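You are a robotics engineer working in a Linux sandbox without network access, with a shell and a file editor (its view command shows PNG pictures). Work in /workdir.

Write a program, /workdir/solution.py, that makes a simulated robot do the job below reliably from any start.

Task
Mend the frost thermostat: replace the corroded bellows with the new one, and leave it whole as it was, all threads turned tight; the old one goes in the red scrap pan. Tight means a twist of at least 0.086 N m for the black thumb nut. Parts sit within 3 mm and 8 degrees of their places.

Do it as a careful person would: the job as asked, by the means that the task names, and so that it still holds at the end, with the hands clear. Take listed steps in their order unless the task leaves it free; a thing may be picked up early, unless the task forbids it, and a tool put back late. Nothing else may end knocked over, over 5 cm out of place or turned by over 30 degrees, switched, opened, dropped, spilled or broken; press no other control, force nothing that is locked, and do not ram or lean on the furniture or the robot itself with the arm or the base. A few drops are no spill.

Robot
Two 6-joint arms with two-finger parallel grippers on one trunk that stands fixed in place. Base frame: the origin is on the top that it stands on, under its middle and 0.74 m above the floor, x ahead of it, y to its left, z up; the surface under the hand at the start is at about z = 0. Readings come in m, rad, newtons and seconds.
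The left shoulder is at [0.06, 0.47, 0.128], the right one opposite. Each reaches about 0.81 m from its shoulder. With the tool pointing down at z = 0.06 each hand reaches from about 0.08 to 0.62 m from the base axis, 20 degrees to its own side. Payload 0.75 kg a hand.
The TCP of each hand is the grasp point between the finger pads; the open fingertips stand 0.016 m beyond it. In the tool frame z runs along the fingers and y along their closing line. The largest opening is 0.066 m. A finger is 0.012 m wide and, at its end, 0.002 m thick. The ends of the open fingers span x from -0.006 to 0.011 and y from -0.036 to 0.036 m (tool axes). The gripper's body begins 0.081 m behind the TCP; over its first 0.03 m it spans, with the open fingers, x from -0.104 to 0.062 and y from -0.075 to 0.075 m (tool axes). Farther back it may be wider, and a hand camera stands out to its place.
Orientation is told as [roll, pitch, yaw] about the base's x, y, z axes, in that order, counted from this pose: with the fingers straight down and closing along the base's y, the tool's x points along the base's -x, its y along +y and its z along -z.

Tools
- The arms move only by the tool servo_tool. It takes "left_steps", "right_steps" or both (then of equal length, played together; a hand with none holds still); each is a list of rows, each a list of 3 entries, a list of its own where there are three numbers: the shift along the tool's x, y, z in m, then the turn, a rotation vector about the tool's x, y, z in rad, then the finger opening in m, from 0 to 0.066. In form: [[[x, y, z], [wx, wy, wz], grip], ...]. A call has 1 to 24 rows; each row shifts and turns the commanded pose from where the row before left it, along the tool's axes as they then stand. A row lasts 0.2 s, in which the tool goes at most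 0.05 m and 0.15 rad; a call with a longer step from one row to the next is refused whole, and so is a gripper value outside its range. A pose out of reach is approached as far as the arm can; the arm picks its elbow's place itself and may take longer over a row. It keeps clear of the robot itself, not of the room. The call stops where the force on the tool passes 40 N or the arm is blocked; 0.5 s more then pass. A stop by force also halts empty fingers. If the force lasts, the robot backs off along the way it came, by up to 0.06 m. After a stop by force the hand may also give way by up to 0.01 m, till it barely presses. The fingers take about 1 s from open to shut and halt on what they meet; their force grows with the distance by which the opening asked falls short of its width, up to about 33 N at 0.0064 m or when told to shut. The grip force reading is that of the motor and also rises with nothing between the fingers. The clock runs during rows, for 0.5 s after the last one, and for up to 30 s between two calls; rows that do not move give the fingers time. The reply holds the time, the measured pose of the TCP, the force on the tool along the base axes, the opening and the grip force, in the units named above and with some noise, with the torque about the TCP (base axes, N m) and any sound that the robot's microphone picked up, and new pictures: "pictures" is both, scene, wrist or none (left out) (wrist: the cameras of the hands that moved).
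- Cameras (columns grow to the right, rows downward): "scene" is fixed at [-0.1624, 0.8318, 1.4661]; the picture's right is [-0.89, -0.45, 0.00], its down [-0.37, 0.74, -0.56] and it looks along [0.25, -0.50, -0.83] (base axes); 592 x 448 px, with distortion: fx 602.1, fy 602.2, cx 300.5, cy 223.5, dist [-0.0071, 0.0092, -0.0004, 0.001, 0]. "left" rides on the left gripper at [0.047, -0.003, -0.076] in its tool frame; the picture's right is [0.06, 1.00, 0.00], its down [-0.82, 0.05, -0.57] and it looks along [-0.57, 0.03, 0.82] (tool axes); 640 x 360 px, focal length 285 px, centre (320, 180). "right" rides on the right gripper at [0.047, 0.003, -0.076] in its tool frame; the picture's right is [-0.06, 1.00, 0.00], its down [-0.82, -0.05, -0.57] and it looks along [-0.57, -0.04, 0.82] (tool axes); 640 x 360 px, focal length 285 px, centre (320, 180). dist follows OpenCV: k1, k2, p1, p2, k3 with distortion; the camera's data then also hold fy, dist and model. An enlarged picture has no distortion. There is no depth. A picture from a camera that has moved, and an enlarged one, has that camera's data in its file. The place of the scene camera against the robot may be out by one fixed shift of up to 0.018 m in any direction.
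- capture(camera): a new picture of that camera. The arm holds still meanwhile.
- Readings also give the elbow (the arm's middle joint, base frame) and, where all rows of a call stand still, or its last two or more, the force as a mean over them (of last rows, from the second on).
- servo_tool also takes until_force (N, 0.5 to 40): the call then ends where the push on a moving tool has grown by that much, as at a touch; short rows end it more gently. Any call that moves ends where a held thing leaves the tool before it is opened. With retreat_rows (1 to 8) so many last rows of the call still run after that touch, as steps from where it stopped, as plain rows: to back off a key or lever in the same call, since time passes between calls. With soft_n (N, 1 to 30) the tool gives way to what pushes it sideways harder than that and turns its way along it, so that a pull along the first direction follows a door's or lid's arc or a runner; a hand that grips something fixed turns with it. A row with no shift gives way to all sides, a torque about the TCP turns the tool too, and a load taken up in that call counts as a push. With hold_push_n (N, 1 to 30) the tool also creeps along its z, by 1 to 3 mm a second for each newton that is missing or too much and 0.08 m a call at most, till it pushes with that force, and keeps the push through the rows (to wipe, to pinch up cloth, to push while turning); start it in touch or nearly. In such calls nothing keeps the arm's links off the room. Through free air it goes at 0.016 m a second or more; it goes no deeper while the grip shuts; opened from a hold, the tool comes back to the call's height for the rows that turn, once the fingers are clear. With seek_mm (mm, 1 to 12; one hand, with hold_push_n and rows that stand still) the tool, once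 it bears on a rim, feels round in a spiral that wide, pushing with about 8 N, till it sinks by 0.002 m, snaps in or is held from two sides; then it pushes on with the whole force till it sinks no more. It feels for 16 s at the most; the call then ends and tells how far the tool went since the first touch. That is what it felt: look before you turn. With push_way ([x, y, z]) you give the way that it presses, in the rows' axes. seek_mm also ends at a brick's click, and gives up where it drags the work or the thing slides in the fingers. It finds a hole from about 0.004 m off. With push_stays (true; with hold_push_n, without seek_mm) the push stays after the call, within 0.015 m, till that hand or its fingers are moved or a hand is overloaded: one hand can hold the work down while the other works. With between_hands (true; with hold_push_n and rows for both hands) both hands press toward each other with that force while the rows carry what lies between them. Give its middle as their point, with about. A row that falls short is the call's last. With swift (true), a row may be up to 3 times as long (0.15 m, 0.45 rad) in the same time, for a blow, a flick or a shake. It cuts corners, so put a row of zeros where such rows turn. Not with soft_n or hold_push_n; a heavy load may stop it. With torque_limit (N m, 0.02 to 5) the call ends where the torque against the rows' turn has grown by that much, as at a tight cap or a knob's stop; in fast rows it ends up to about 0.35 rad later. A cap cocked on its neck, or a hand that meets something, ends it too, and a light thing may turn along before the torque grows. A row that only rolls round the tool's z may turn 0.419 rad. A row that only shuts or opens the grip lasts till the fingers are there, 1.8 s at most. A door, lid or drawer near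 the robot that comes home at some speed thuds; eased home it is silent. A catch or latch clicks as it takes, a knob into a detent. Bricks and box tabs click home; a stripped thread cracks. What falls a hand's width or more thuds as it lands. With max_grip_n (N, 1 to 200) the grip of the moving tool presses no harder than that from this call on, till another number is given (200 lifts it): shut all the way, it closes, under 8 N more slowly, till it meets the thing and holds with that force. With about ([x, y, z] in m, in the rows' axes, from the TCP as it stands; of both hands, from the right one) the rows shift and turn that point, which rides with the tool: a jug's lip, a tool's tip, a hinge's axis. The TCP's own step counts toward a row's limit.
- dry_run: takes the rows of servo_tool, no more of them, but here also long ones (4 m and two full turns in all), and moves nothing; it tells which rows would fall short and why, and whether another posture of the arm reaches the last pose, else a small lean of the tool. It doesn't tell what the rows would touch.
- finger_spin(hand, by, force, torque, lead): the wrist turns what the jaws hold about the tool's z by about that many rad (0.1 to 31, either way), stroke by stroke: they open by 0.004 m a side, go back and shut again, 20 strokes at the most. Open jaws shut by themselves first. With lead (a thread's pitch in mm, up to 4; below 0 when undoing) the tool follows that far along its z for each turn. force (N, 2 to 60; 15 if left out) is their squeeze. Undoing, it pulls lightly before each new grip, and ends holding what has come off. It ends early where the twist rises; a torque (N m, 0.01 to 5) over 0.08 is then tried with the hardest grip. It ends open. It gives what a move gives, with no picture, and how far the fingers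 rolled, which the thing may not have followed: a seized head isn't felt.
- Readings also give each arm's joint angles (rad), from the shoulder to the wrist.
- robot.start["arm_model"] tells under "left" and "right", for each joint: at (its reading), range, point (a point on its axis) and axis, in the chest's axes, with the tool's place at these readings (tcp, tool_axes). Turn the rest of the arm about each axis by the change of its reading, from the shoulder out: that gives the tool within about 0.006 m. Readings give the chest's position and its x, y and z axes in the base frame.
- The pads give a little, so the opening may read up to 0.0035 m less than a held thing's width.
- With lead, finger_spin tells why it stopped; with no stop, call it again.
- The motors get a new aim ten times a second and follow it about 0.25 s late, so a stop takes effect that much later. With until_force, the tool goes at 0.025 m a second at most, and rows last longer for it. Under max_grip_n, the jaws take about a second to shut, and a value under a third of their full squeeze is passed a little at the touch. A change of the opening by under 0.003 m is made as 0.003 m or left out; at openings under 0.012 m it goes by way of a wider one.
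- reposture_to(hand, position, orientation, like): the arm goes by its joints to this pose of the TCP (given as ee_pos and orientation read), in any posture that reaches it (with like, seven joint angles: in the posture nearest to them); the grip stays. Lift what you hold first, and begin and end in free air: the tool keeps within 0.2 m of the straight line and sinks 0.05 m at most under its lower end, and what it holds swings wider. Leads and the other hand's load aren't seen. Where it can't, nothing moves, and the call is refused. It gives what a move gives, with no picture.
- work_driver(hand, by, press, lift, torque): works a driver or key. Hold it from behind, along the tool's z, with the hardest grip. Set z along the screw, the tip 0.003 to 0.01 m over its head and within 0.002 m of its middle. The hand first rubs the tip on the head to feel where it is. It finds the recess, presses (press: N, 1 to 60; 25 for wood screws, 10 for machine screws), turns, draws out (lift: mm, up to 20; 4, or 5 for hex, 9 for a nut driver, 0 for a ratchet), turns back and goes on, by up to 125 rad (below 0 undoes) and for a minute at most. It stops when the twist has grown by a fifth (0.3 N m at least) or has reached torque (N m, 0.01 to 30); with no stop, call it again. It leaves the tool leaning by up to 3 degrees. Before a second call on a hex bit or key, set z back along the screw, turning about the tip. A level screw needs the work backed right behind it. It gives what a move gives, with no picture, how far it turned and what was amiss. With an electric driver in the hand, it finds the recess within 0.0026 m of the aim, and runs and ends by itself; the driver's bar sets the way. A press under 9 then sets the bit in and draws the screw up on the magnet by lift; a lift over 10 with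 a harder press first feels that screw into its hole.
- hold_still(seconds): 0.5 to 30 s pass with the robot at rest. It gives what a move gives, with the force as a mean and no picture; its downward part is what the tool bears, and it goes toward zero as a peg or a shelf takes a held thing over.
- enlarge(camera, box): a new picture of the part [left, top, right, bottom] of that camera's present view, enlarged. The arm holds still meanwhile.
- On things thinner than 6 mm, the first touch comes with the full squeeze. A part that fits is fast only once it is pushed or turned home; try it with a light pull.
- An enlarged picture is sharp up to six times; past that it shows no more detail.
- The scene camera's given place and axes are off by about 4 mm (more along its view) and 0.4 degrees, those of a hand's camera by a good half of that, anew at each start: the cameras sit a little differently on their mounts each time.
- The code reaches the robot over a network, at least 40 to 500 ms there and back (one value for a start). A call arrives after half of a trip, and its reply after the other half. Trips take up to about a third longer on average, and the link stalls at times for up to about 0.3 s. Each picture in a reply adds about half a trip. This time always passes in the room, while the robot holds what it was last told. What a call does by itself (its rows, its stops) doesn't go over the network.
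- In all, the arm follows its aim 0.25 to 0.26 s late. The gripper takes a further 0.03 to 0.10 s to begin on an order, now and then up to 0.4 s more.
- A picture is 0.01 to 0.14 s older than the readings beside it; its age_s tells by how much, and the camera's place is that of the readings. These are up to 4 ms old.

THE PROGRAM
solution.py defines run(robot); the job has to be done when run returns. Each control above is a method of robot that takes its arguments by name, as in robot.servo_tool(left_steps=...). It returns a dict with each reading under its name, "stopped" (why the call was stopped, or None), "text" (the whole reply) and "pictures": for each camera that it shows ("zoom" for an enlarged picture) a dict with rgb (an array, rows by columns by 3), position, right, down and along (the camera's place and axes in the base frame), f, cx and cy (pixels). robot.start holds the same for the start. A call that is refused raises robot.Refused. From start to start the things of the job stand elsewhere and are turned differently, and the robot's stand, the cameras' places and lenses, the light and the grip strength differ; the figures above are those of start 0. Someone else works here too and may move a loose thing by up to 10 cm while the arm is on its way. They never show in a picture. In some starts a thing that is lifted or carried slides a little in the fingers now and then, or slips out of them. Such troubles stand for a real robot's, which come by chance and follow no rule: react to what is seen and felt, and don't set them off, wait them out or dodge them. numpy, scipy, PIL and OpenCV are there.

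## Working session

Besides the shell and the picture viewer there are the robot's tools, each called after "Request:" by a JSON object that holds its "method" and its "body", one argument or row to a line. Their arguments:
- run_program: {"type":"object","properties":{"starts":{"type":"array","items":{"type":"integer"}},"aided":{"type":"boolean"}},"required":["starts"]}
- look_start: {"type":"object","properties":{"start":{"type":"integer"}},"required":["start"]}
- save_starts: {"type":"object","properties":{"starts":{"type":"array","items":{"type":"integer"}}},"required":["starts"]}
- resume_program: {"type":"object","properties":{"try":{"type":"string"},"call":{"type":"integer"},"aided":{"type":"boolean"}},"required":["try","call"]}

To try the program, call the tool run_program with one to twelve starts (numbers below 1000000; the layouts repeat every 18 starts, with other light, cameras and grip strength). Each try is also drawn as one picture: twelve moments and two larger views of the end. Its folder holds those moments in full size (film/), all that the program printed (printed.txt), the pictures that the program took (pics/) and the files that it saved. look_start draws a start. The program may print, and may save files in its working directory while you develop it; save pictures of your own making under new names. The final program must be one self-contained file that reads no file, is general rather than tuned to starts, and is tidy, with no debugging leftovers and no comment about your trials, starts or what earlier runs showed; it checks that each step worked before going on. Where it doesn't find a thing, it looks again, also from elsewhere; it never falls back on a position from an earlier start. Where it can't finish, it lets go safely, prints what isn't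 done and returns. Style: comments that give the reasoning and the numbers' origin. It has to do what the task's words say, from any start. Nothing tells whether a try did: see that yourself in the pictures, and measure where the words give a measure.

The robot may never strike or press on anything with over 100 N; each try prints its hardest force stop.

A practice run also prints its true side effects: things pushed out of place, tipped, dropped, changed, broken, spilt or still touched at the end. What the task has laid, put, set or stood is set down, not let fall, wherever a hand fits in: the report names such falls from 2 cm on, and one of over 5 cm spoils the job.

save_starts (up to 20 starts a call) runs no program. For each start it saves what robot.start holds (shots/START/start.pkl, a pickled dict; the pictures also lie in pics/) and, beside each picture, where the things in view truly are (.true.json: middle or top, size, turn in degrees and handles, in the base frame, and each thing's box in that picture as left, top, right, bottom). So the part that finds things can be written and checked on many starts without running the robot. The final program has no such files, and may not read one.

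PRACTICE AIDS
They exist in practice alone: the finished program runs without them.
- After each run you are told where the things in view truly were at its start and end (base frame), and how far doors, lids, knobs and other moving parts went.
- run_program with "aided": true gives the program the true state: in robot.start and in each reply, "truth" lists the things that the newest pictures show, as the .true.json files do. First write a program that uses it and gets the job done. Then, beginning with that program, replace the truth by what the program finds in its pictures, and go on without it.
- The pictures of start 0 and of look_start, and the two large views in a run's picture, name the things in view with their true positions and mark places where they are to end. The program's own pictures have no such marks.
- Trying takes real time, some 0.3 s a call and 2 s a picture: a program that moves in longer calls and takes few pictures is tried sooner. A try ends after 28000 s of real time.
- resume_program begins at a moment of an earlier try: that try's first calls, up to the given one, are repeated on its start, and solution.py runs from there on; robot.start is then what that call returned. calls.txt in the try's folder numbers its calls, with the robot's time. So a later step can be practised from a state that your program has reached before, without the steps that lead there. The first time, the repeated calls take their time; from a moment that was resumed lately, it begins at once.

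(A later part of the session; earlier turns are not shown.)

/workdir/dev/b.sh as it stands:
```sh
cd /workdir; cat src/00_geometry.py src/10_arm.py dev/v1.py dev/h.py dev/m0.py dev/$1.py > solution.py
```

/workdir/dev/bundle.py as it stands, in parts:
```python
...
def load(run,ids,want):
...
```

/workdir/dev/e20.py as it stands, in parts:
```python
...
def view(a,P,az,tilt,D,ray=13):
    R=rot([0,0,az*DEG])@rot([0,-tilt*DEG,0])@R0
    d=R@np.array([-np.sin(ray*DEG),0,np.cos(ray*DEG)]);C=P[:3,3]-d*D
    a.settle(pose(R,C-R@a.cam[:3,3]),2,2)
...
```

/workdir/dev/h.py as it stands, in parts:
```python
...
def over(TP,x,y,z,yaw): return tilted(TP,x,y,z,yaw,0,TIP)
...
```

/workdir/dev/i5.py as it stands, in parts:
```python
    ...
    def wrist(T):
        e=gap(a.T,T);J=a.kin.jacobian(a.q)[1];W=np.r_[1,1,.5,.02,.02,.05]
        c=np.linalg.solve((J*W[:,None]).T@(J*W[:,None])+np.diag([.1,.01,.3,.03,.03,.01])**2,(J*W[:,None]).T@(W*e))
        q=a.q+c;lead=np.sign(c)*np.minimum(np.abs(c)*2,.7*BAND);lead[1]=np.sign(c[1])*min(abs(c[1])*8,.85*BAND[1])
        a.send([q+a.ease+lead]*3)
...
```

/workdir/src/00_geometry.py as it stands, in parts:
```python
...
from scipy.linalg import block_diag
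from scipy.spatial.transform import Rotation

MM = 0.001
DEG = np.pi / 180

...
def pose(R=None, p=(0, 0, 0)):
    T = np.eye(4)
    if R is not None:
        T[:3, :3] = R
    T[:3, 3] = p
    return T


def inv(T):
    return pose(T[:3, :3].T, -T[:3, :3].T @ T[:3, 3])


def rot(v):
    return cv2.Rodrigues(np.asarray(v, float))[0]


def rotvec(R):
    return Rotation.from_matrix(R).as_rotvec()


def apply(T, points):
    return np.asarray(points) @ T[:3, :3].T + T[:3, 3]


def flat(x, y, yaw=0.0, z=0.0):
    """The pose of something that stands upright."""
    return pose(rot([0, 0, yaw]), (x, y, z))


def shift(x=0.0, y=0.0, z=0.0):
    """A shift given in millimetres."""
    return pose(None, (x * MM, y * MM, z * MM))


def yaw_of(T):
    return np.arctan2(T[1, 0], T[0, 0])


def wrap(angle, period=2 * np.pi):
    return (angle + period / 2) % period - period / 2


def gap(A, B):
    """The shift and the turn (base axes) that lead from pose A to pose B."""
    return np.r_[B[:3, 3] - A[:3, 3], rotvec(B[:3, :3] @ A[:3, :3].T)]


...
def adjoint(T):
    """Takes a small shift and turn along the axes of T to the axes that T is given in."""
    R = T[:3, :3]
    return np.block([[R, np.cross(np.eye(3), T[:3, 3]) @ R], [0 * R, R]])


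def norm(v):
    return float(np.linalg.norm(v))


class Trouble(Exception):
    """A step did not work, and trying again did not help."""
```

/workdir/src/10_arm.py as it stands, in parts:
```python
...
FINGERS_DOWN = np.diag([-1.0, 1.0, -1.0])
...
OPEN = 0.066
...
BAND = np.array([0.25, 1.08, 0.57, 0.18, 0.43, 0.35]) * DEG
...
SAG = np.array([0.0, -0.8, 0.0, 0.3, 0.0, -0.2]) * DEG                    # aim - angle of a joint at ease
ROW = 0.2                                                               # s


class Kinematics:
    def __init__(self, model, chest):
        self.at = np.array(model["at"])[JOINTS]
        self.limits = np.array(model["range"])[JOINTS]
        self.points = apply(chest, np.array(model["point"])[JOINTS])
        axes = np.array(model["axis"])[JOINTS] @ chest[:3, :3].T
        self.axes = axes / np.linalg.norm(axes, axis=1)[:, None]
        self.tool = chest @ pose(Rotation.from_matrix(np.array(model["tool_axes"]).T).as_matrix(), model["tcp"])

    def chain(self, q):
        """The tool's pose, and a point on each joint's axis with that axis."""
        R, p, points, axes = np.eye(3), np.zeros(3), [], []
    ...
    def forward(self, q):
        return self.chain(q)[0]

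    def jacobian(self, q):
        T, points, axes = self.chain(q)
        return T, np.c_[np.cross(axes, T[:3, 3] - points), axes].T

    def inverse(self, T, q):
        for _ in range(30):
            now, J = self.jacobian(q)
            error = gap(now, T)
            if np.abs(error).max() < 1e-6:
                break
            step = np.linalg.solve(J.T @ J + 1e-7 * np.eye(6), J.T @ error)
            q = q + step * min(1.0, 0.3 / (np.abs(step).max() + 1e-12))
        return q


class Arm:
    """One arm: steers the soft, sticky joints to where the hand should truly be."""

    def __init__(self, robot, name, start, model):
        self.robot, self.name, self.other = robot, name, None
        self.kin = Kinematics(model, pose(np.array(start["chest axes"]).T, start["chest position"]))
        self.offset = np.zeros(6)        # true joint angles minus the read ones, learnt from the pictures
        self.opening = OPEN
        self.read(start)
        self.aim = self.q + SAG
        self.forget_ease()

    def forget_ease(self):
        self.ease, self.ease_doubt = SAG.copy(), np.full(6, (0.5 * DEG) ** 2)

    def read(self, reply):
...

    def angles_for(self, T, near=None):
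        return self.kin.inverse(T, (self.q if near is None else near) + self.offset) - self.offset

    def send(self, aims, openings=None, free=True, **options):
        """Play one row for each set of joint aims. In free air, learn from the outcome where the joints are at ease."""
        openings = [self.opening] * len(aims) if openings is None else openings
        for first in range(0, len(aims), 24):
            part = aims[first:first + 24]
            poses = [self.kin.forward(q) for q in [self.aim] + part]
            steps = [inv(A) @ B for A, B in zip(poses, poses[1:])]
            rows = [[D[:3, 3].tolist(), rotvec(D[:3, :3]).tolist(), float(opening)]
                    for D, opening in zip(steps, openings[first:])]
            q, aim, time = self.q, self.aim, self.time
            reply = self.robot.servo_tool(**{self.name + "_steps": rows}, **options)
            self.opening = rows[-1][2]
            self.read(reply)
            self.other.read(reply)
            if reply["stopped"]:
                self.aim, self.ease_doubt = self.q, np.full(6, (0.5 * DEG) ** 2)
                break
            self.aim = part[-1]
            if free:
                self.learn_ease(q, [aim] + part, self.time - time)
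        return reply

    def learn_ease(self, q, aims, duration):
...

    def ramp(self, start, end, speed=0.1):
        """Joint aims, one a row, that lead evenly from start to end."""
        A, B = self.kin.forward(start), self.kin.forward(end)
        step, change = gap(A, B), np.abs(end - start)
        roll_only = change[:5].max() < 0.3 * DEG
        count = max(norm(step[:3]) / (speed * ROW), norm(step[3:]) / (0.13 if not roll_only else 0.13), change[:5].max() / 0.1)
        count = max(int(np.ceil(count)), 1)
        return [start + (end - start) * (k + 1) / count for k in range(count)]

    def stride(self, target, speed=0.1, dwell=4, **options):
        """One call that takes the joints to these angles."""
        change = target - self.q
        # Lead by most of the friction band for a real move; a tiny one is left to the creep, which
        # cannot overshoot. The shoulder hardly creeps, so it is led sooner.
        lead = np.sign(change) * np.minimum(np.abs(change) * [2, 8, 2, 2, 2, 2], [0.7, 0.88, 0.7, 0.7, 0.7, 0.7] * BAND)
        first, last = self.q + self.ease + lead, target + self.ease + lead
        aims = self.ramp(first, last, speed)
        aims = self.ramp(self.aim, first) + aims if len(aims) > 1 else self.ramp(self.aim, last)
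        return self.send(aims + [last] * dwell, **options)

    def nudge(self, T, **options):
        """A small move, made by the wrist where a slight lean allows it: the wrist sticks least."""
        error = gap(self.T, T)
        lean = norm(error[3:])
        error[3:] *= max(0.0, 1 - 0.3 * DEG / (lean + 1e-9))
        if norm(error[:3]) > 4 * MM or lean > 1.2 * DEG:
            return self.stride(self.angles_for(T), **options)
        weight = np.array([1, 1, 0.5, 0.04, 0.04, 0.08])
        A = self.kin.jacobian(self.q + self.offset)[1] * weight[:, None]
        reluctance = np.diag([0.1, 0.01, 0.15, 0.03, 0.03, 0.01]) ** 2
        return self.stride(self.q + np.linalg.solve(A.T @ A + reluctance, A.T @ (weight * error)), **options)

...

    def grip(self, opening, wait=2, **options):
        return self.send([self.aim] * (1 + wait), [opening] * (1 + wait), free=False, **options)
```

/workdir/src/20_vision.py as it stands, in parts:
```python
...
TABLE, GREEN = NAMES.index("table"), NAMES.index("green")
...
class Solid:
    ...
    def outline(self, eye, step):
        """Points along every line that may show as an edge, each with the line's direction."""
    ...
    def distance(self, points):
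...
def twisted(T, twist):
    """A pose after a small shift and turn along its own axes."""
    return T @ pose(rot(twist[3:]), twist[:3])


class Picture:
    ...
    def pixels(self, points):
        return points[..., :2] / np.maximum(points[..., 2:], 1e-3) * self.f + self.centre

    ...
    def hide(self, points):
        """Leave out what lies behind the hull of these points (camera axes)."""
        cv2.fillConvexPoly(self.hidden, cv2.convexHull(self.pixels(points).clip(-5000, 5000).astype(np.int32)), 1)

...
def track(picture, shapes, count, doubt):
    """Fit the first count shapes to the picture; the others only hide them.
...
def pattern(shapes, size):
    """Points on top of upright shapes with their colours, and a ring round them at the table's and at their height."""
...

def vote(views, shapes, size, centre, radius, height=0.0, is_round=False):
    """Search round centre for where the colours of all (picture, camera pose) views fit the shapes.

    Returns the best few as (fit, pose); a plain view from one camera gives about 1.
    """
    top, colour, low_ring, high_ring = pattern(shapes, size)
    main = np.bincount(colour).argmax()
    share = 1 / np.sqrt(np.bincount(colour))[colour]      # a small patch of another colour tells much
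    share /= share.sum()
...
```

```bash
cd /workdir; python3 - <<'E'
import pickle,numpy as np
np.set_printoptions(precision=3,suppress=True,linewidth=200)
for s in range(18):
    st=pickle.load(open(f'shots/{s}/start.pkl','rb'))
    print(s,st['left_ee_pos'],st['left_orientation'],st['right_ee_pos'],st['right_orientation'],st['chest position'],np.array(st['arm_model']['left']['point'][1]),np.array(st['arm_model']['right']['point'][1]))
print(st['arm_model']['right'])
E
cat dev/e9.py; cat dev/e10.py | head -30
```

```text
0 [0.345, 0.0816, 0.2112] [0.01, 0.007, -0.002] [0.3124, -0.1667, 0.2648] [-0.006, 0.009, 0.002] [-0.0, -0.0, 0.128] [0.06 0.47 0.  ] [ 0.06 -0.47  0.  ]
1 [0.2898, -0.0073, 0.2098] [0.014, 0.007, -0.002] [0.3368, -0.4445, 0.2758] [-0.002, 0.007, 0.002] [-0.0, 0.0001, 0.128] [0.06 0.47 0.  ] [ 0.06 -0.47  0.  ]
2 [0.3822, 0.1704, 0.2115] [0.009, 0.009, 0.0] [0.335, -0.1155, 0.2515] [-0.009, 0.007, 0.002] [-0.0, 0.0001, 0.1278] [0.06 0.47 0.  ] [ 0.06 -0.47  0.  ]
3 [0.3367, 0.111, 0.2466] [0.011, 0.007, -0.001] [0.3489, -0.2302, 0.234] [-0.005, 0.005, 0.0] [-0.0001, -0.0, 0.1278] [0.06 0.47 0.  ] [ 0.06 -0.47  0.  ]
4 [0.307, 0.1769, 0.2794] [0.007, 0.005, -0.002] [0.3466, -0.072, 0.21] [-0.012, 0.009, 0.002] [0.0001, 0.0001, 0.1279] [0.06 0.47 0.  ] [ 0.06 -0.47  0.  ]
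5 [0.3444, 0.0849, 0.2102] [0.012, 0.009, -0.002] [0.3304, -0.257, 0.2771] [-0.007, 0.007, 0.0] [-0.0, -0.0001, 0.1279] [0.06 0.47 0.  ] [ 0.06 -0.47  0.  ]
6 [0.3684, 0.1992, 0.2114] [0.01, 0.009, 0.0] [0.3482, -0.0633, 0.2098] [-0.012, 0.009, 0.0] [-0.0001, -0.0001, 0.1281] [0.06 0.47 0.  ] [ 0.06 -0.47  0.  ]
7 [0.3527, 0.0376, 0.2099] [0.012, 0.009, -0.002] [0.3415, -0.2409, 0.2428] [-0.005, 0.007, 0.002] [-0.0001, 0.0001, 0.1281] [0.06 0.47 0.  ] [ 0.06 -0.47  0.  ]
8 [0.2784, 0.0823, 0.2738] [0.012, 0.007, -0.002] [0.3134, -0.1636, 0.2382] [-0.007, 0.009, 0.0] [-0.0001, 0.0001, 0.1279] [0.06 0.47 0.  ] [ 0.06 -0.47  0.  ]
9 [0.3353, 0.1152, 0.2599] [0.012, 0.009, -0.002] [0.3381, -0.1046, 0.2112] [-0.011, 0.009, 0.0] [0.0001, -0.0001, 0.128] [0.06 0.47 0.  ] [ 0.06 -0.47  0.  ]
10 [0.2785, 0.0824, 0.3248] [0.011, 0.003, 0.0] [0.3251, -0.1406, 0.2117] [-0.01, 0.007, 0.002] [-0.0003, 0.0, 0.128] [0.06 0.47 0.  ] [ 0.06 -0.47  0.  ]
11 [0.2899, 0.004, 0.2095] [0.014, 0.007, -0.001] [0.33, -0.3729, 0.2972] [-0.003, 0.007, 0.002] [-0.0, -0.0001, 0.1279] [0.06 0.47 0.  ] [ 0.06 -0.47  0.  ]
12 [0.3478, 0.0684, 0.2109] [0.013, 0.007, -0.002] [0.3617, -0.2567, 0.2127] [-0.005, 0.007, 0.002] [0.0001, -0.0, 0.128] [0.06 0.47 0.  ] [ 0.06 -0.47  0.  ]
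13 [0.3967, 0.4696, 0.2903] [0.002, 0.01, 0.0] [0.3581, -0.3858, 0.294] [-0.005, 0.009, 0.003] [-0.0001, 0.0, 0.1281] [0.06 0.47 0.  ] [ 0.06 -0.47  0.  ]
14 [0.3226, 0.1471, 0.2542] [0.009, 0.007, -0.001] [0.3304, -0.126, 0.2114] [-0.01, 0.007, 0.002] [0.0001, 0.0001, 0.1281] [0.06 0.47 0.  ] [ 0.06 -0.47  0.  ]
15 [0.2901, -0.0033, 0.2103] [0.014, 0.005, 0.0] [0.3484, -0.3058, 0.2866] [-0.003, 0.007, 0.002] [-0.0001, 0.0002, 0.1281] [0.06 0.47 0.  ] [ 0.06 -0.47  0.  ]
16 [0.3964, 0.4705, 0.2418] [0.0, 0.009, -0.001] [0.3517, -0.3995, 0.2463] [-0.003, 0.009, 0.002] [-0.0001, -0.0, 0.128] [0.06 0.47 0.  ] [ 0.06 -0.47  0.  ]
17 [0.3267, 0.1367, 0.2116] [0.009, 0.007, 0.0] [0.3249, -0.141, 0.2115] [-0.011, 0.009, 0.0] [-0.0002, 0.0002, 0.128] [0.06 0.47 0.  ] [ 0.06 -0.47  0.  ]
{'at': [0.89326, 0.22567, 0.0, 1.33134, 0.0007, 1.59785, 0.89151], 'range': [[-3.05433, 3.05433], [-1.81514, 1.22173], [0.0, 0.0], [0.03491, 3.10669], [-3.05433, 3.05433], [-1.8326, 2.19911], [-3.05433, 3.05433]], 'point': [[0.06, -0.47, -0.048], [0.06, -0.47, 0.0], [0.06, -0.47, 0.0], [0.1385, -0.3725, 0.2791], [0.2638, -0.2167, 0.2819], [0.3265, -0.1388, 0.2833], [0.3256, -0.1398, 0.1786]], 'axis': [[0.0, 0.0, 1.0], [-0.7791, 0.6269, 0.0], [0.0, 0.0, 0.0], [-0.7791, 0.6269, 0.0], [0.6268, 0.779, 0.0139], [-0.7791, 0.6269, 0.0007], [-0.0088, -0.0097, -0.9999]], 'slides': [False, False, False, False, False, False, False], 'tcp': [0.3248, -0.1407, 0.0836], 'tool_axes': [[-1.0, -0.0009, 0.008], [-0.001, 1.0, -0.0097], [-0.008, -0.0097, -0.9999]]}
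def run(robot):
    a,b=resume(robot,13,'010_start13');TP=flat(0.261,-0.099,np.radians(-75))
    b.delta=np.radians([.37,.13,-.19,-.8,.06,.03]);a.delta=np.radians([-0.14,-0.81,0.61,1.98,-1.27,-1.67]);a.g=.066
    CS=COVER+[cyl('brass',8,0,3,57,67)]
    a.go(tilted(TP,25,0,80,0,-25),tol=.7,n=2);a.look(CS,TP,'cov')
    a.go(tilted(TP,20,0,62,0,-25),tol=.7,n=4)
    a.go(tilted(TP,20,0,38,0,-25),tol=.7,n=3,speed=.01)
    b.grip(.02,wait=0);tip=(.008,0,.016)
    b.go(tilted(TP,-15,0,85,0,45,tip),tol=1,n=3);b.look(CS,TP,'h')
    b.go(tilted(TP,8,0,72,0,45,tip),tol=.7,n=4);b.look(CS,TP,'h')
    b.go(tilted(TP,9,0,63.5,0,45,tip),tol=.5,n=4);b.look(CS,TP,'h');a.snap('see')
    r=b.grip(0,wait=3);print(b.w,r['left_grip_force']);b.snap('g',[240,70,400,160])
    b.step(tilted(TP,9,0,56,0,45,tip),speed=.004);print(b.F,b.w)
    r=a.grip(0,wait=4,max_grip_n=25);print(a.w,r['right_grip_force']);a.snap('see')
    for z in (41,43,45,47):
        T=tilted(TP,20,0,z,0,-25)
        r=a.step(T,speed=.003);b.take(r);print(z,a.err(T),a.F,b.F,a.w,b.w,r['stopped'],sound(r));tell(a.snap('up'))
    b.snap('g')
    save(a,b)
def run(robot):
    a,b=resume(robot,13,'012_start13');TP=flat(0.261,-0.099,np.radians(-75))
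    nudge(b,[0,0,-8]);print(b.F,inP(TP,b))
    z0=inP(TP,a)[2]
    for i in range(10):
        r=nudge(a,[0,0,2.5]);b.take(r);print(i,inP(TP,a),inP(TP,b),a.F,b.F,a.w,b.w,r['stopped'],sound(r))
        if inP(TP,a)[2]>z0+5:break
    tell(a.snap('up'));b.snap('g')
    save(a,b)
```

```bash
cd /workdir; cp -r src /workdir/dev/src_old; python3 - <<'E'
s=open('src/10_arm.py').read()
s=s.replace('''ROW = 0.2                                                               # s
''','''ROW = 0.2                                                               # s
STRETCH = 0.598          # shoulder to wrist; 0.606 is the straight arm
''')
s=s.replace('''            q = q + step * min(1.0, 0.3 / (np.abs(step).max() + 1e-12))
        return q
''','''            q = q + step * min(1.0, 0.3 / (np.abs(step).max() + 1e-12))
        return q

    def to_wrist(self, T):
        """From the shoulder to the wrist's middle, with the tool at T."""
        return apply(T @ inv(self.tool), self.points[4]) - self.points[1]

    def solve(self, T):
        """The angles for pose T with the elbow up and the wrist not flipped over."""
        way, way_at_start = self.to_wrist(T), self.to_wrist(self.tool)
        waist = self.at[0] + self.axes[0, 2] * wrap(np.arctan2(way[1], way[0]) - np.arctan2(way_at_start[1], way_at_start[0]))
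        q = np.array([waist, 0.2, 1.3, 0.0, 1.3, 0.0])
        q[5] = self.roll_sign * yaw_of(inv(self.forward(q)) @ T)
        q = self.inverse(T, q)
        return np.r_[q[:5], wrap(q[5])]
''')
s=s.replace('''model["tcp"])

''','''model["tcp"])
        self.roll_sign = np.sign(self.axes[5] @ self.tool[:3, 2])

''',1)
s=s.replace('''        self.opening = OPEN
        self.read(start)
        self.aim = self.q + SAG
        self.forget_ease()

    def forget_ease(self):
        self.ease, self.ease_doubt = SAG.copy(), np.full(6, (0.5 * DEG) ** 2)
''','''        self.opening = OPEN
        self.read(start)
        self.aim, self.seen_at = self.q + SAG, self.q
        self.ease, self.ease_doubt = SAG.copy(), np.full(6, (0.5 * DEG) ** 2)
''')
s=s.replace('''    def angles_for(self, T, near=None):
        return self.kin.inverse(T, (self.q if near is None else near) + self.offset) - self.offset

    def send(self, aims, openings=None, free=True, **options):
        """Play one row for each set of joint aims. In free air, learn from the outcome where the joints are at ease."""
        openings = [self.opening] * len(aims) if openings is None else openings
        for first in range(0, len(aims), 24):
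            part = aims[first:first + 24]
            poses = [self.kin.forward(q) for q in [self.aim] + part]
            steps = [inv(A) @ B for A, B in zip(poses, poses[1:])]
            rows = [[D[:3, 3].tolist(), rotvec(D[:3, :3]).tolist(), float(opening)]
                    for D, opening in zip(steps, openings[first:])]
            q, aim, time = self.q, self.aim, self.time
            reply = self.robot.servo_tool(**{self.name + "_steps": rows}, **options)
            self.opening = rows[-1][2]
            self.read(reply)
            self.other.read(reply)
            if reply["stopped"]:
                self.aim, self.ease_doubt = self.q, np.full(6, (0.5 * DEG) ** 2)
                break
            self.aim = part[-1]
            if free:
                self.learn_ease(q, [aim] + part, self.time - time)
        return reply
''','''    def correct(self, error):
        self.offset = self.offset + error

    def angles_for(self, T, near=None):
        return self.kin.inverse(T, (self.q if near is None else near) + self.offset) - self.offset

    def reach(self, T):
        """The angles for pose T, or None where the arm cannot work well: stretched, at a limit, or with a straight wrist."""
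        if not 0.2 < norm(self.kin.to_wrist(T)) < STRETCH:
            return None
        q = self.kin.solve(T) - self.offset
        inside = (np.abs(q - self.kin.limits.mean(1)) < np.ptp(self.kin.limits, axis=1) / 2 - 0.1).all()
        return q if inside and q[4] > 0.4 and abs(q[3]) < 1.4 else None

    def play(self, steps, end, **options):
        """One call with these steps, after which the joints aim at end. Returns why it was stopped, if it was."""
        rows = [[np.asarray(move).tolist(), np.asarray(turn).tolist(), float(self.opening)] for move, turn in steps]
        reply = self.robot.servo_tool(**{self.name + "_steps": rows}, **options)
        self.read(reply)
        self.other.read(reply)
        self.heard += [line for line in reply["text"].split("\\n") if line.startswith("heard")]
        self.aim = end
        if reply["stopped"]:
            self.aim, self.ease_doubt = self.q, np.full(6, (0.5 * DEG) ** 2)
        return reply["stopped"]

    def send(self, aims, free=True, **options):
        """Play one row for each set of joint aims. In free air, learn from the outcome where the joints are at ease."""
        for first in range(0, len(aims), 24):
            part, q, time = [self.aim] + aims[first:first + 24], self.q, self.time
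            poses = [self.kin.forward(aim) for aim in part]
            steps = [inv(A) @ B for A, B in zip(poses, poses[1:])]
            stopped = self.play([(D[:3, 3], rotvec(D[:3, :3])) for D in steps], part[-1], **options)
            if stopped:
                return stopped
            if free:
                self.learn_ease(q, part, self.time - time)
        return None
''')
s=s.replace("        self.opening = OPEN\n","        self.opening, self.heard = OPEN, []\n")
a=s.index('    def ramp(');b=s.index('    def nudge(')
s=s[:a]+'''    def ramp(self, start, end, speed=0.1):
        """Joint aims, one a row, that lead evenly from start to end within the limits of a row."""
        way = [self.kin.forward(q) for q in np.linspace(start, end, 6)]
        step = 5 * np.array([gap(A, B) for A, B in zip(way, way[1:])])
        count = max(np.linalg.norm(step[:, :3], axis=1).max() / (speed * ROW), np.linalg.norm(step[:, 3:], axis=1).max() / 0.135,
                    np.abs(end - start)[:5].max() / 0.1, 1)
        return list(np.linspace(start, end, int(np.ceil(count)) + 1)[1:])

    def stride(self, *targets, speed=0.1, dwell=4, **options):
        """Take the joints through these sets of angles."""
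        aims, here = [self.aim], self.q
        for target in targets:
            change = target - here
            # Lead by most of the friction band for a real move; a tiny one is left to the creep, which
            # cannot overshoot. The shoulder hardly creeps, so it is led sooner.
            lead = np.sign(change) * np.minimum(np.abs(change) * [2, 8, 2, 2, 2, 2], [0.7, 0.88, 0.7, 0.7, 0.7, 0.7] * BAND)
            first, last = here + self.ease + lead, target + self.ease + lead
            leg = self.ramp(first, last, speed)
            aims += self.ramp(aims[-1], first) + leg if len(leg) > 1 else self.ramp(aims[-1], last)
            here = target
        return self.send(aims[1:] + aims[-1:] * dwell, **options)

    def roll(self, angle, step=0.3, **options):
        """Turn about the tool's z alone; such rows may be longer. Clockwise from above is positive."""
        count = int(np.ceil(abs(angle) / step))
        rows = [(np.zeros(3), [0, 0, angle / count])] * count + [(np.zeros(3), np.zeros(3))]
        return self.play(rows, self.aim + np.eye(6)[5] * self.kin.roll_sign * angle, **options)

'''+s[b:]
s=s.replace('''    def grip(self, opening, wait=2, **options):
        return self.send([self.aim] * (1 + wait), [opening] * (1 + wait), free=False, **options)''','''    def grip(self, opening, **options):
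        self.opening = opening
        return self.send([self.aim] * 3, free=False, **options)''')
open('src/10_arm.py','w').write(s)

s=open('src/20_vision.py').read()
a=s.index('def vote(')
s=s[:a]+'''def vote(picture, C, shapes, size, centre, radius, height, is_round):
    """Search round centre for where the colours of a picture, taken from pose C, fit the shapes.

    Returns the best few as (fit, pose); a plain view gives a fit of about 1.
    """
    top, colour, low_ring, high_ring = pattern(shapes, size)
    main = np.bincount(colour).argmax()
    share = 1 / np.sqrt(np.bincount(colour)[colour])      # a small patch of another colour tells much
    like, visible = picture.likeness, picture.hidden == 0
    inside = np.pad(like - like[TABLE] - 0.15 * visible, ((0, 0), (1, 1), (1, 1)))
    around = np.pad(np.maximum(like[TABLE], like[GREEN] * (main != GREEN)) - like[main] - 0.4 * visible, 1)

    def lookup(places, points):
        cos, sin = np.cos(places[:, 2:]), np.sin(places[:, 2:])
        world = np.stack([places[:, :1] + cos * points[:, 0] - sin * points[:, 1],
                          places[:, 1:2] + sin * points[:, 0] + cos * points[:, 1], 0 * cos + points[:, 2] + height], -1)
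        u, v = np.moveaxis(np.clip(picture.pixels(apply(inv(C), world)) + 1.5, 0, picture.size + 1).astype(int), -1, 0)
        return v, u

    def fit(places, every=1):
        some = slice(None, None, every)
        ring = np.maximum(around[lookup(places, low_ring[some])], around[lookup(places, high_ring[some])])
        return inside[(colour[some],) + lookup(places, top[some])] @ share[some] / share[some].sum() + 0.6 * ring.mean(1)

    def grid(reach, step, turns):
        line = np.arange(-np.floor(reach / step), np.floor(reach / step) + 1) * step
        return np.stack(np.meshgrid(line, line, turns), -1).reshape(-1, 3)

    step, turn = min(size / 7, 0.03), 0 if is_round else 15 * DEG
    places = grid(radius, step, np.unique(np.arange(24) * turn)) + np.r_[centre, 0]
    at = picture.pixels(apply(inv(C), np.c_[places[:, :2], 0 * places[:, 2] + height]))
    places = places[(np.hypot(*(places[:, :2] - centre).T) < radius) & (np.abs(at - picture.size / 2) < 0.6 * picture.size).all(1)]
    if not len(places):
        return []
    scores = np.concatenate([fit(part, 3) for part in np.array_split(places, 1 + len(places) // 4000)])
    results = []
    for _ in range(8):
        best = places[scores.argmax()]
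        scores[(np.hypot(*(places - best)[:, :2].T) < 0.3 * size) & (np.abs(wrap(places[:, 2] - best[2])) < 40 * DEG)] = -np.inf
        for fine in (3, 8):
            near = best + grid(2.01 / fine * step, step / fine, np.unique(np.arange(-2, 3) * turn / fine))
            near_scores = fit(near)
            best = near[np.argmax(near_scores - 0.01 * np.hypot(*(near - best)[:, :2].T) / size)]
        results.append((near_scores.max(), flat(*best, height)))
    return sorted(results, key=lambda result: -result[0])
'''
open('src/20_vision.py','w').write(s)
E
cat > src/30_world.py <<'E'


# ---------------------------------------------------------------- what is where

def spread(sideways, up, tilt, turn):
    """Standard deviations (mm, mm, degrees, degrees) as a covariance of the six errors of a pose."""
    return np.diag(np.array([sideways * MM, sideways * MM, up * MM, tilt * DEG, tilt * DEG, turn * DEG]) ** 2)


STANDING, FITTED, RIGID = spread(0, 0.3, 0.15, 0), spread(0.3, 0.3, 0.4, 0.5), spread(0, 0, 0, 0)
PICTURE_NOISE = spread(0.12, 0.12, 0.15, 0.15)       # what the models' own faults leave, however many edges are seen

# The hand, in mm along the tool's axes, measured in pictures. A finger widens and thickens from its tip.
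TIP, TIP_X = 17, (-2.2, 8.1)
HAND = np.array([(x, y, -86, 16) for x in (-8, 10) for y in np.linspace(-62, 62, 7)]            # rail
                + [(30, 0, -88, 16), (48, 0, -88, 17)]                                          # camera
                + [(x, y, -124, 30) for x in (-88, -55) for y in (-8, 8)]                       # bracket
                + [(0, 0, z, 38) for z in (-125, -165, -205)]) * MM


def finger(side, opening):
    """Points on the skin of one finger."""
    return np.array([(x, side * (opening / 2 / MM + y), TIP - 72 * part)
                     for part in (0, 0.08, 0.18, 0.3, 0.45, 0.62, 0.8, 1.0, 1.2)
                     for x in np.linspace(TIP_X[0] - 20 * min(part, 1), TIP_X[1] + 25 * min(part, 1), 3)
                     for y in (0, 2 + 20 * part)]) * MM


def spheres(arm, q, opening):
    """The arm at angles q as rows of x, y, z and radius."""
    T, joints, _ = arm.kin.chain(q + arm.offset)
    skin = np.vstack([finger(side, opening) for side in (-1, 1)])
    links = np.vstack([np.linspace(joints[1], joints[2], 6), np.linspace(joints[2], joints[4], 7)[1:]])
    return np.vstack([np.c_[apply(T, skin), np.zeros(len(skin))], np.c_[apply(T, HAND[:, :3]), HAND[:, 3]],
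                      np.c_[links, [0.06] + [0.045] * 4 + [0.06] + [0.045] * 6]])


class Thing:
    """Something that stands on the table or rides on its parent, which is another thing or an arm."""

    def __init__(self, name, solids=(), grip=None, margin=0.0, is_round=False):
        self.name, self.solids, self.grip, self.margin, self.is_round = name, solids, grip, margin * MM, is_round
        self.parent = self.local = None
        if solids:
            self.skin = np.vstack([solid.outline(np.array([0, 0, 9.0]), 8 * MM)[:, :3] for solid in solids])
            self.size = np.ptp(self.skin[:, :2], axis=0).max()

    @property
    def T(self):
        return self.local if self.parent is None else self.parent.T @ self.local

    @property
    def root(self):
        """The thing or arm that carries it all."""
        return self if self.parent is None else getattr(self.parent, "root", self.parent)

    def correct(self, error):
        if self.local is not None:
            self.local = twisted(self.local, error)


class World:
    """Keeps the poses of arms, cameras and things in one Kalman filter.

    The hands' readings are some degrees off, so what counts is a thing's pose against the hand, and
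    each picture corrects both.
    """

    def __init__(self, robot, things):
        start = robot.start
        self.robot, self.all_things = robot, things
        self.arms = [Arm(robot, name, start, start["arm_model"][name]) for name in ("left", "right")]
        self.scene = Thing("scene")
        for arm, other in zip(self.arms, self.arms[::-1]):
            arm.other, arm.camera = other, Thing(arm.name)
        self.nodes = self.arms + [arm.camera for arm in self.arms] + [self.scene] + things
        self.P = np.zeros((6 * len(self.nodes),) * 2)
        # The doubts of cameras and joints follow what the robot's description says of their errors.
        self.put(self.scene, None, Picture(start["pictures"]["scene"]).told, spread(10, 10, 0.4, 0.4))
        for arm in self.arms:
            self.put(arm.camera, arm, inv(arm.T) @ Picture(start["pictures"][arm.name]).told, spread(1.4, 1.4, 0.3, 0.3))
            self.loosen(arm, np.diag(np.array([0.5, 0.8, 0.8, 1.8, 1.8, 1.8]) * DEG) ** 2)

    @property
    def things(self):
        return [thing for thing in self.all_things if thing.local is not None and thing.root.__dict__.get("local", 0) is not None]

    def family(self, thing):
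        return [thing] + [member for child in self.all_things if child.parent is thing for member in self.family(child)]

    def slot(self, node):
        return slice(6 * self.nodes.index(node), 6 * self.nodes.index(node) + 6)

    def loosen(self, node, doubt):
        self.P[self.slot(node), self.slot(node)] += doubt

    def put(self, thing, parent, local, doubt):
        thing.parent, thing.local = parent, local
        self.P[self.slot(thing)] = self.P[:, self.slot(thing)] = 0
        self.loosen(thing, doubt)

    def slope(self, node):
        """How the errors of all poses and joints add up to a twist of this node along its own axes."""
        slope = np.zeros((6, len(self.P)))
        if node in self.arms:
            T, J = node.kin.jacobian(node.q + node.offset)
            slope[:, self.slot(node)] = block_diag(T[:3, :3].T, T[:3, :3].T) @ J
            return slope
        slope[:, self.slot(node)] = np.eye(6)
        return slope if node.parent is None else slope + adjoint(inv(node.local)) @ self.slope(node.parent)

    def picture(self, camera, zoom_on=None):
        """A new picture with the arms masked out; enlarged on the given points, if any."""
        C, arm = inv(camera.T), camera.parent
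        if zoom_on is None:
            picture = Picture(self.robot.capture(camera=camera.name)["pictures"][camera.name])
        else:
            whole = Picture(self.robot.start["pictures"][camera.name])
            at = whole.pixels(apply(C, zoom_on))
            half = whole.size / 2 * np.clip(((np.ptp(at, axis=0) + 40) / whole.size).max(), 0.3, 0.99)
            middle = np.clip((at.min(0) + at.max(0)) / 2, half, whole.size - half)
            window = [int(edge) for edge in np.r_[middle - half, middle + half]]
            picture = Picture(self.robot.enlarge(camera=camera.name, box=window)["pictures"]["zoom"])
        picture.camera = camera
        if arm:
            for side in (-1, 1):
                picture.hide(apply(inv(camera.local), np.vstack([finger(side, arm.width) + corner * MM for corner in CUBE * [2.5, 1.5, 2]])))
            # The gears give with posture and load, so the joints' offsets wander as the arm moves.
            turned = np.abs(arm.q - arm.seen_at)
            wander = 0.04 + 0.3 * min(norm(turned[:5]), 1) + 0.2 * np.minimum(10 * turned, 1) * [0.3, 0.3, 0.3, 1, 1, 2]
            self.loosen(arm, np.diag(wander * DEG) ** 2)
            arm.seen_at = arm.q
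        for other in self.arms:
            for ball in spheres(other, other.q, other.width)[::1 if other is not arm else 999]:
                if other is not arm and apply(C, ball[:3])[2] > 2 * ball[3] + 0.02:
                    picture.hide(apply(C, ball[:3]) + CUBE * 0.8 * (ball[3] + 6 * MM))
        return picture

    def observe(self, picture, group, need=0.55):
        """Fit a group of things to the picture, and learn from it if they agree well enough. Returns how well each does."""
        camera, others = picture.camera, [thing for thing in self.things if thing not in group]
        for again in (True, False):
            C = camera.T
            G = np.vstack([self.slope(thing) - adjoint(inv(thing.T) @ C) @ self.slope(camera) for thing in group])
            doubt = G @ self.P @ G.T + np.kron(np.eye(len(group)), PICTURE_NOISE)
            twist, information, shares = track(picture, [(thing.solids, inv(C) @ thing.T) for thing in group + others], len(group), doubt)
            if shares[-1] < need:
                return shares
            gain = self.P @ G.T
            for node, error in zip(self.nodes, (gain @ np.linalg.solve(doubt, twist)).reshape(-1, 6)):
                node.correct(error)
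            # A large correction is only roughly linear: fit once more from there.
            if not again or norm(twist[:3]) < 4 * MM and norm(twist[3:6]) < 2 * DEG:
                self.P -= gain @ np.linalg.solve(np.eye(len(doubt)) + information @ doubt, information) @ gain.T
                self.P = (self.P + self.P.T) / 2
                return shares

    def locate(self, thing, pictures, centre, radius, height=0.0):
        """Search the pictures for a thing that stands upright within radius of centre."""
        group, before, trials = self.family(thing), (thing.parent, thing.local), []
        doubt = STANDING + spread(0.05 * thing.size / MM, 0, 0, 4)
        thing.parent, thing.local = None, np.eye(4)
        shapes = [(member.solids, member.T) for member in group]
        size = np.ptp(np.vstack([apply(member.T, member.skin) for member in group])[:, :2], axis=0).max()
        for picture in pictures:
            for fit, T in vote(picture, picture.camera.T, shapes, size, centre, radius, height, thing.is_round):
                if fit > 0.45:
                    self.put(thing, None, T, doubt)
                    share = self.observe(picture, group, need=2)[-1]
                    trials += [(fit * share, T, picture)] if share > 0.55 else []
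        if trials:
            _, T, picture = max(trials, key=lambda trial: trial[0])
            self.put(thing, None, T, doubt + spread(15, 0, 0, 2))
            if self.observe(picture, group)[-1] > 0.55:
                return True
        self.put(thing, *before, doubt)
        return False
E
cat >> src/00_geometry.py <<'E'
E
sed -i 's/^DEG = np.pi \/ 180/DEG = np.pi \/ 180\nCUBE = np.array([(x, y, z) for x in (-1, 1) for y in (-1, 1) for z in (-1, 1)])/' src/00_geometry.py
```

```text
(no output)
```

```bash
cd /workdir; python3 - <<'E'
s=open('src/30_world.py').read()
s=s.replace('''if thing.local is not None and thing.root.__dict__.get("local", 0) is not None]''','''if thing.root in self.arms or thing.root.local is not None]''')
a=s.index('        picture.camera = camera');b=s.index('        return picture')
s=s[:a]+'''        picture.camera = camera
        for other in self.arms:
            hulls = [apply(other.T, finger(side, other.width)[:, None] + CUBE * [2.5, 1.5, 2] * MM).reshape(-1, 3) for side in (-1, 1)]
            if other is not arm:
                hulls += [ball[:3] + CUBE * (0.8 * ball[3] + 5 * MM) for ball in spheres(other, other.q, other.width) if ball[3]]
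            for hull in hulls:
                if apply(C, hull)[:, 2].min() > 0:
                    picture.hide(apply(C, hull))
        if arm:
            # The gears give with posture and load, so the joints' offsets wander as the arm moves.
            turned = np.abs(arm.q - arm.seen_at)
            wander = 0.04 + 0.3 * min(norm(turned[:5]), 1) + 0.2 * np.minimum(10 * turned, 1) * [0.3, 0.3, 0.3, 1, 1, 2]
            self.loosen(arm, np.diag(wander * DEG) ** 2)
            arm.seen_at = arm.q
'''+s[b:]
s=s.replace("doubt + spread(15, 0, 0, 2)","doubt + spread(25, 0, 0, 4)")
open('src/30_world.py','w').write(s)
E
cat > src/40_plan.py <<'E'


# ---------------------------------------------------------------- where a hand can go

def hand_turn(azimuth, tilt):
    """The camera looks towards azimuth; a positive tilt points the fingers that way too."""
    return rot([0, 0, azimuth]) @ rot([0, -tilt, 0]) @ FINGERS_DOWN


def raised(T, mm):
    return shift(z=mm) @ T


class Grip:
    """How a part is taken: by two sides, with the pads upright and the fingertips' lowest corner `low` mm above its origin."""

    def __init__(self, width, low, force, azimuths=range(0, 360, 15), tilts=(0, 12, 24, 36, -12), places=(0,), pad=2.5):
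        self.width, self.force, self.opening, self.poses = width * MM, force, min((width + 15) * MM, OPEN), []
        for azimuth in azimuths:
            for tilt in tilts:
                for x in places:
                    R = hand_turn(azimuth * DEG, tilt * DEG)
                    place = [x, 0, 0] - R @ [pad, 0, 11]
                    place[2] = low - min(R[2] @ [corner, 0, TIP] for corner in TIP_X)
                    # An upright hand in the middle of the part holds it best.
                    self.poses.append(((tilt / 30) ** 2 + (x / 30) ** 2, pose(R, place * MM)))


class Planner(World):
    def rest_angles(self, arm):
        """High above anything on the table, beside the arm's own foot, looking at the middle."""
        x, y, _ = arm.kin.points[1]
        return arm.reach(pose(hand_turn(-np.sign(y) * 65 * DEG, 15 * DEG), (x + 0.14, y - np.sign(y) * 0.13, 0.33)))

    def gaps(self, arm, angles, opening, loaded=False, other=None):
        """The arm's least gap at any of these angles: to the table, to the other arm and to each thing, less their margins."""
        balls = [spheres(arm, q, opening) for q in angles]
        for thing in self.things:
            if loaded and thing.root is arm:
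                skin = apply(inv(arm.T) @ thing.T, thing.skin)
                balls += [np.c_[apply(arm.kin.forward(q + arm.offset), skin), np.zeros(len(skin))] for q in angles]
        balls = np.vstack(balls)
        centres, radii = balls[:, :3], balls[:, 3]
        other = spheres(arm.other, arm.other.q, arm.other.width) if other is None else other
        apart = cdist(centres, other[:, :3]) - radii[:, None] - other[:, 3] - np.where(radii[:, None] + other[:, 3] > 0, 12, 5) * MM
        gaps = [(centres[:, 2] - radii).min(), apart.min()]
        for thing in self.things:
            local = apply(inv(thing.T), centres)
            near = (np.linalg.norm(local, axis=1) - radii < thing.extent + 0.04) & (thing.root is not arm)
            gaps.append(min((solid.distance(local[near]) - radii[near]).min(initial=1) for solid in thing.solids) - thing.margin
                        if near.any() else 1)
        return np.array(gaps)

    def strain(self, arm, T, opening, rise=45, other=None):
        """How awkward it is to come down on pose T from `rise` mm above: about 0 to 3, or inf if it cannot be done."""
        angles = [arm.reach(raised(T, rise))]
        angles += [None if angles[0] is None else arm.reach(T)]
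        if angles[1] is None or abs(angles[0][5] - angles[1][5]) > 1:
            return np.inf
        gaps = self.gaps(arm, angles + [np.mean(angles, 0)], opening, other=other)
        if gaps.min() < 0:
            return np.inf
        stretch, q = norm(arm.kin.to_wrist(raised(T, rise))), angles[1]
        return (0.7 * (np.maximum(1 - gaps / (15 * MM), 0) ** 2).sum() + (max(stretch - 0.5, 0) / 0.1) ** 3
                + 0.3 * q[3] ** 2 + (q[5] / 3) ** 4 + 0.03 * q[5] ** 2 + 2 * max(0.9 - q[4], 0))

    def holds(self, thing, grip, arms=None, other=None):
        """The workable ways to take a thing where it is, best first, as (cost, arm, hand pose on the thing)."""
        ways = [(cost + self.strain(arm, thing.T @ G, grip.opening, other=self.resting(arm.other) if other is None else other), arm, G)
                for arm in arms or self.arms for cost, G in grip.poses]
        return sorted((way for way in ways if way[0] < np.inf), key=lambda way: way[0])

    def resting(self, arm):
        return spheres(arm, self.rest_angles(arm), OPEN)

    def best_goal(self, arm, thing, G, goals):
        """The cost and the pose of the best of these goals for a thing that is held by G."""
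        other = self.resting(arm.other)
        return min(((self.strain(arm, goal @ G, thing.grip.opening, other=other), goal) for goal in goals), key=lambda way: way[0])

    def free_spots(self, thing, near):
        """Places on the bare table for a thing, nearest first, with room for fingers round it."""
        standing = [other for other in self.things if other.root not in self.arms and other is not thing]
        # Only between things that stand on the table is it certain that there is table.
        feet = [apply(other.T, other.skin)[:, :2] for other in standing if other.parent is None]
        hull = cv2.convexHull(np.float32(np.vstack(feet + [arm.kin.points[1, :2] + 0.07 * CUBE[:, :2] for arm in self.arms])))
        line = np.arange(-0.36, 0.361, 0.015)
        spots = np.stack(np.meshgrid(line, line), -1).reshape(-1, 2)
        spots = spots[np.argsort(np.hypot(*spots.T))] + near
        skin = thing.skin[::1 + len(thing.skin) // 60] * [1, 1, 0] + [0, 0, 5 * MM]
        for spot in spots:
            for turn in (0,) if thing.is_round else (0, 45, -45, 90, -90):
                T = flat(*spot, yaw_of(thing.T) + turn * DEG)
                points = apply(T, skin)
                if (cv2.pointPolygonTest(hull, tuple(spot), True) > 0.25 * thing.size
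                        and all(norm(spot - arm.kin.points[1, :2]) > 0.14 + thing.size / 2 for arm in self.arms)
                        and all(solid.distance(apply(inv(other.T), points)).min() > 0.03 + other.margin
                                for other in standing if norm(other.T[:2, 3] - spot) < other.extent + thing.size + 0.05
                                for solid in other.solids)):
                    yield T

    def route(self, arm, goal):
        """Angles that lead up, across and down to the goal angles, as low as is clear: what slips then falls least."""
        def at_level(q, level):
            T = arm.kin.forward(q + arm.offset)
            T[2, 3] = max(T[2, 3], level)
            way = arm.kin.to_wrist(T)
            T[:2, 3] -= way[:2] * max(0, 1 - np.sqrt(max(STRETCH ** 2 - way[2] ** 2, 0)) / norm(way[:2]))
            return arm.angles_for(T, q)

        def gaps(*stations):
            angles = [q for a, b in zip(stations, stations[1:])
                      for q in np.linspace(a, b, 2 + int((np.abs(b - a) * [30, 30, 25, 12, 12, 7]).max()))]
            return self.gaps(arm, angles, max(arm.width, arm.opening), True)

        # Margins already cover the tall things; over the rest keep room for the sag of the arm.
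        tight = np.minimum(np.minimum(gaps(arm.q, arm.q), gaps(goal, goal)), 0) - 1 * MM
        roomy = np.where([0, 1] + [thing.margin > 5 * MM for thing in self.things], tight, 13 * MM)
        rest = self.rest_angles(arm)
        for detour in (False, True):
            for level in (0, 0.05, 0.07, 0.09, 0.11, 0.135, 0.16, 0.2, 0.25, 0.32):
                a, b = at_level(arm.q, level), at_level(goal, level)
                if (gaps(arm.q, a) < tight).any() or (gaps(b, goal) < tight).any():
                    continue
                middles = [[], [np.r_[a[:5], b[5]]], [np.r_[b[:5], a[5]]]]
                if detour:
                    middles = [[np.r_[(part * rest + (1 - part) * q)[:5], roll] for q in (a, b)]
                               for part in (0.25, 0.6, 1.0) for roll in ((a[5] + b[5]) / 2, a[5], b[5])]
                for middle in middles:
                    if (gaps(a, *middle, b) >= roomy).all():
                        stations = [a] + middle + [b]
                        return [q for q, before in zip(stations, [arm.q] + stations) if min(norm(q - before), norm(q - goal)) > 0.02] + [goal]
        raise Trouble("there is no clear way for the %s arm" % arm.name)

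    def viewpoints(self, arm, point, distance):
        """Angles from which the hand's camera has the point well in view, beyond the fingers; best first."""
        views = []
        for tilt in (0, 20, 40):
            for azimuth in range(0, 360, 30):
                R = hand_turn(azimuth * DEG, tilt * DEG)
                T = pose(R, point - R @ (arm.camera.local[:3, 3] + distance * rot([0, -16 * DEG, 0])[:, 2]))
                views.append((self.strain(arm, T, OPEN, rise=1, other=self.resting(arm.other)) + tilt / 30, T))
        return [(cost, T) for cost, T in sorted(views, key=lambda view: view[0]) if cost < np.inf]
E
python3 - <<'E'
s=open('/workdir/src/30_world.py').read()
s=s.replace('''            self.size = np.ptp(self.skin[:, :2], axis=0).max()
''','''            self.size, self.extent = np.ptp(self.skin[:, :2], axis=0).max(), np.linalg.norm(self.skin, axis=1).max()
''')
open('/workdir/src/30_world.py','w').write(s)
s=open('/workdir/src/00_geometry.py').read()
s=s.replace("from scipy.spatial.transform","from scipy.spatial.distance import cdist\nfrom scipy.spatial.transform")
open('/workdir/src/00_geometry.py','w').write(s)
E
```

```text
(no output)
```

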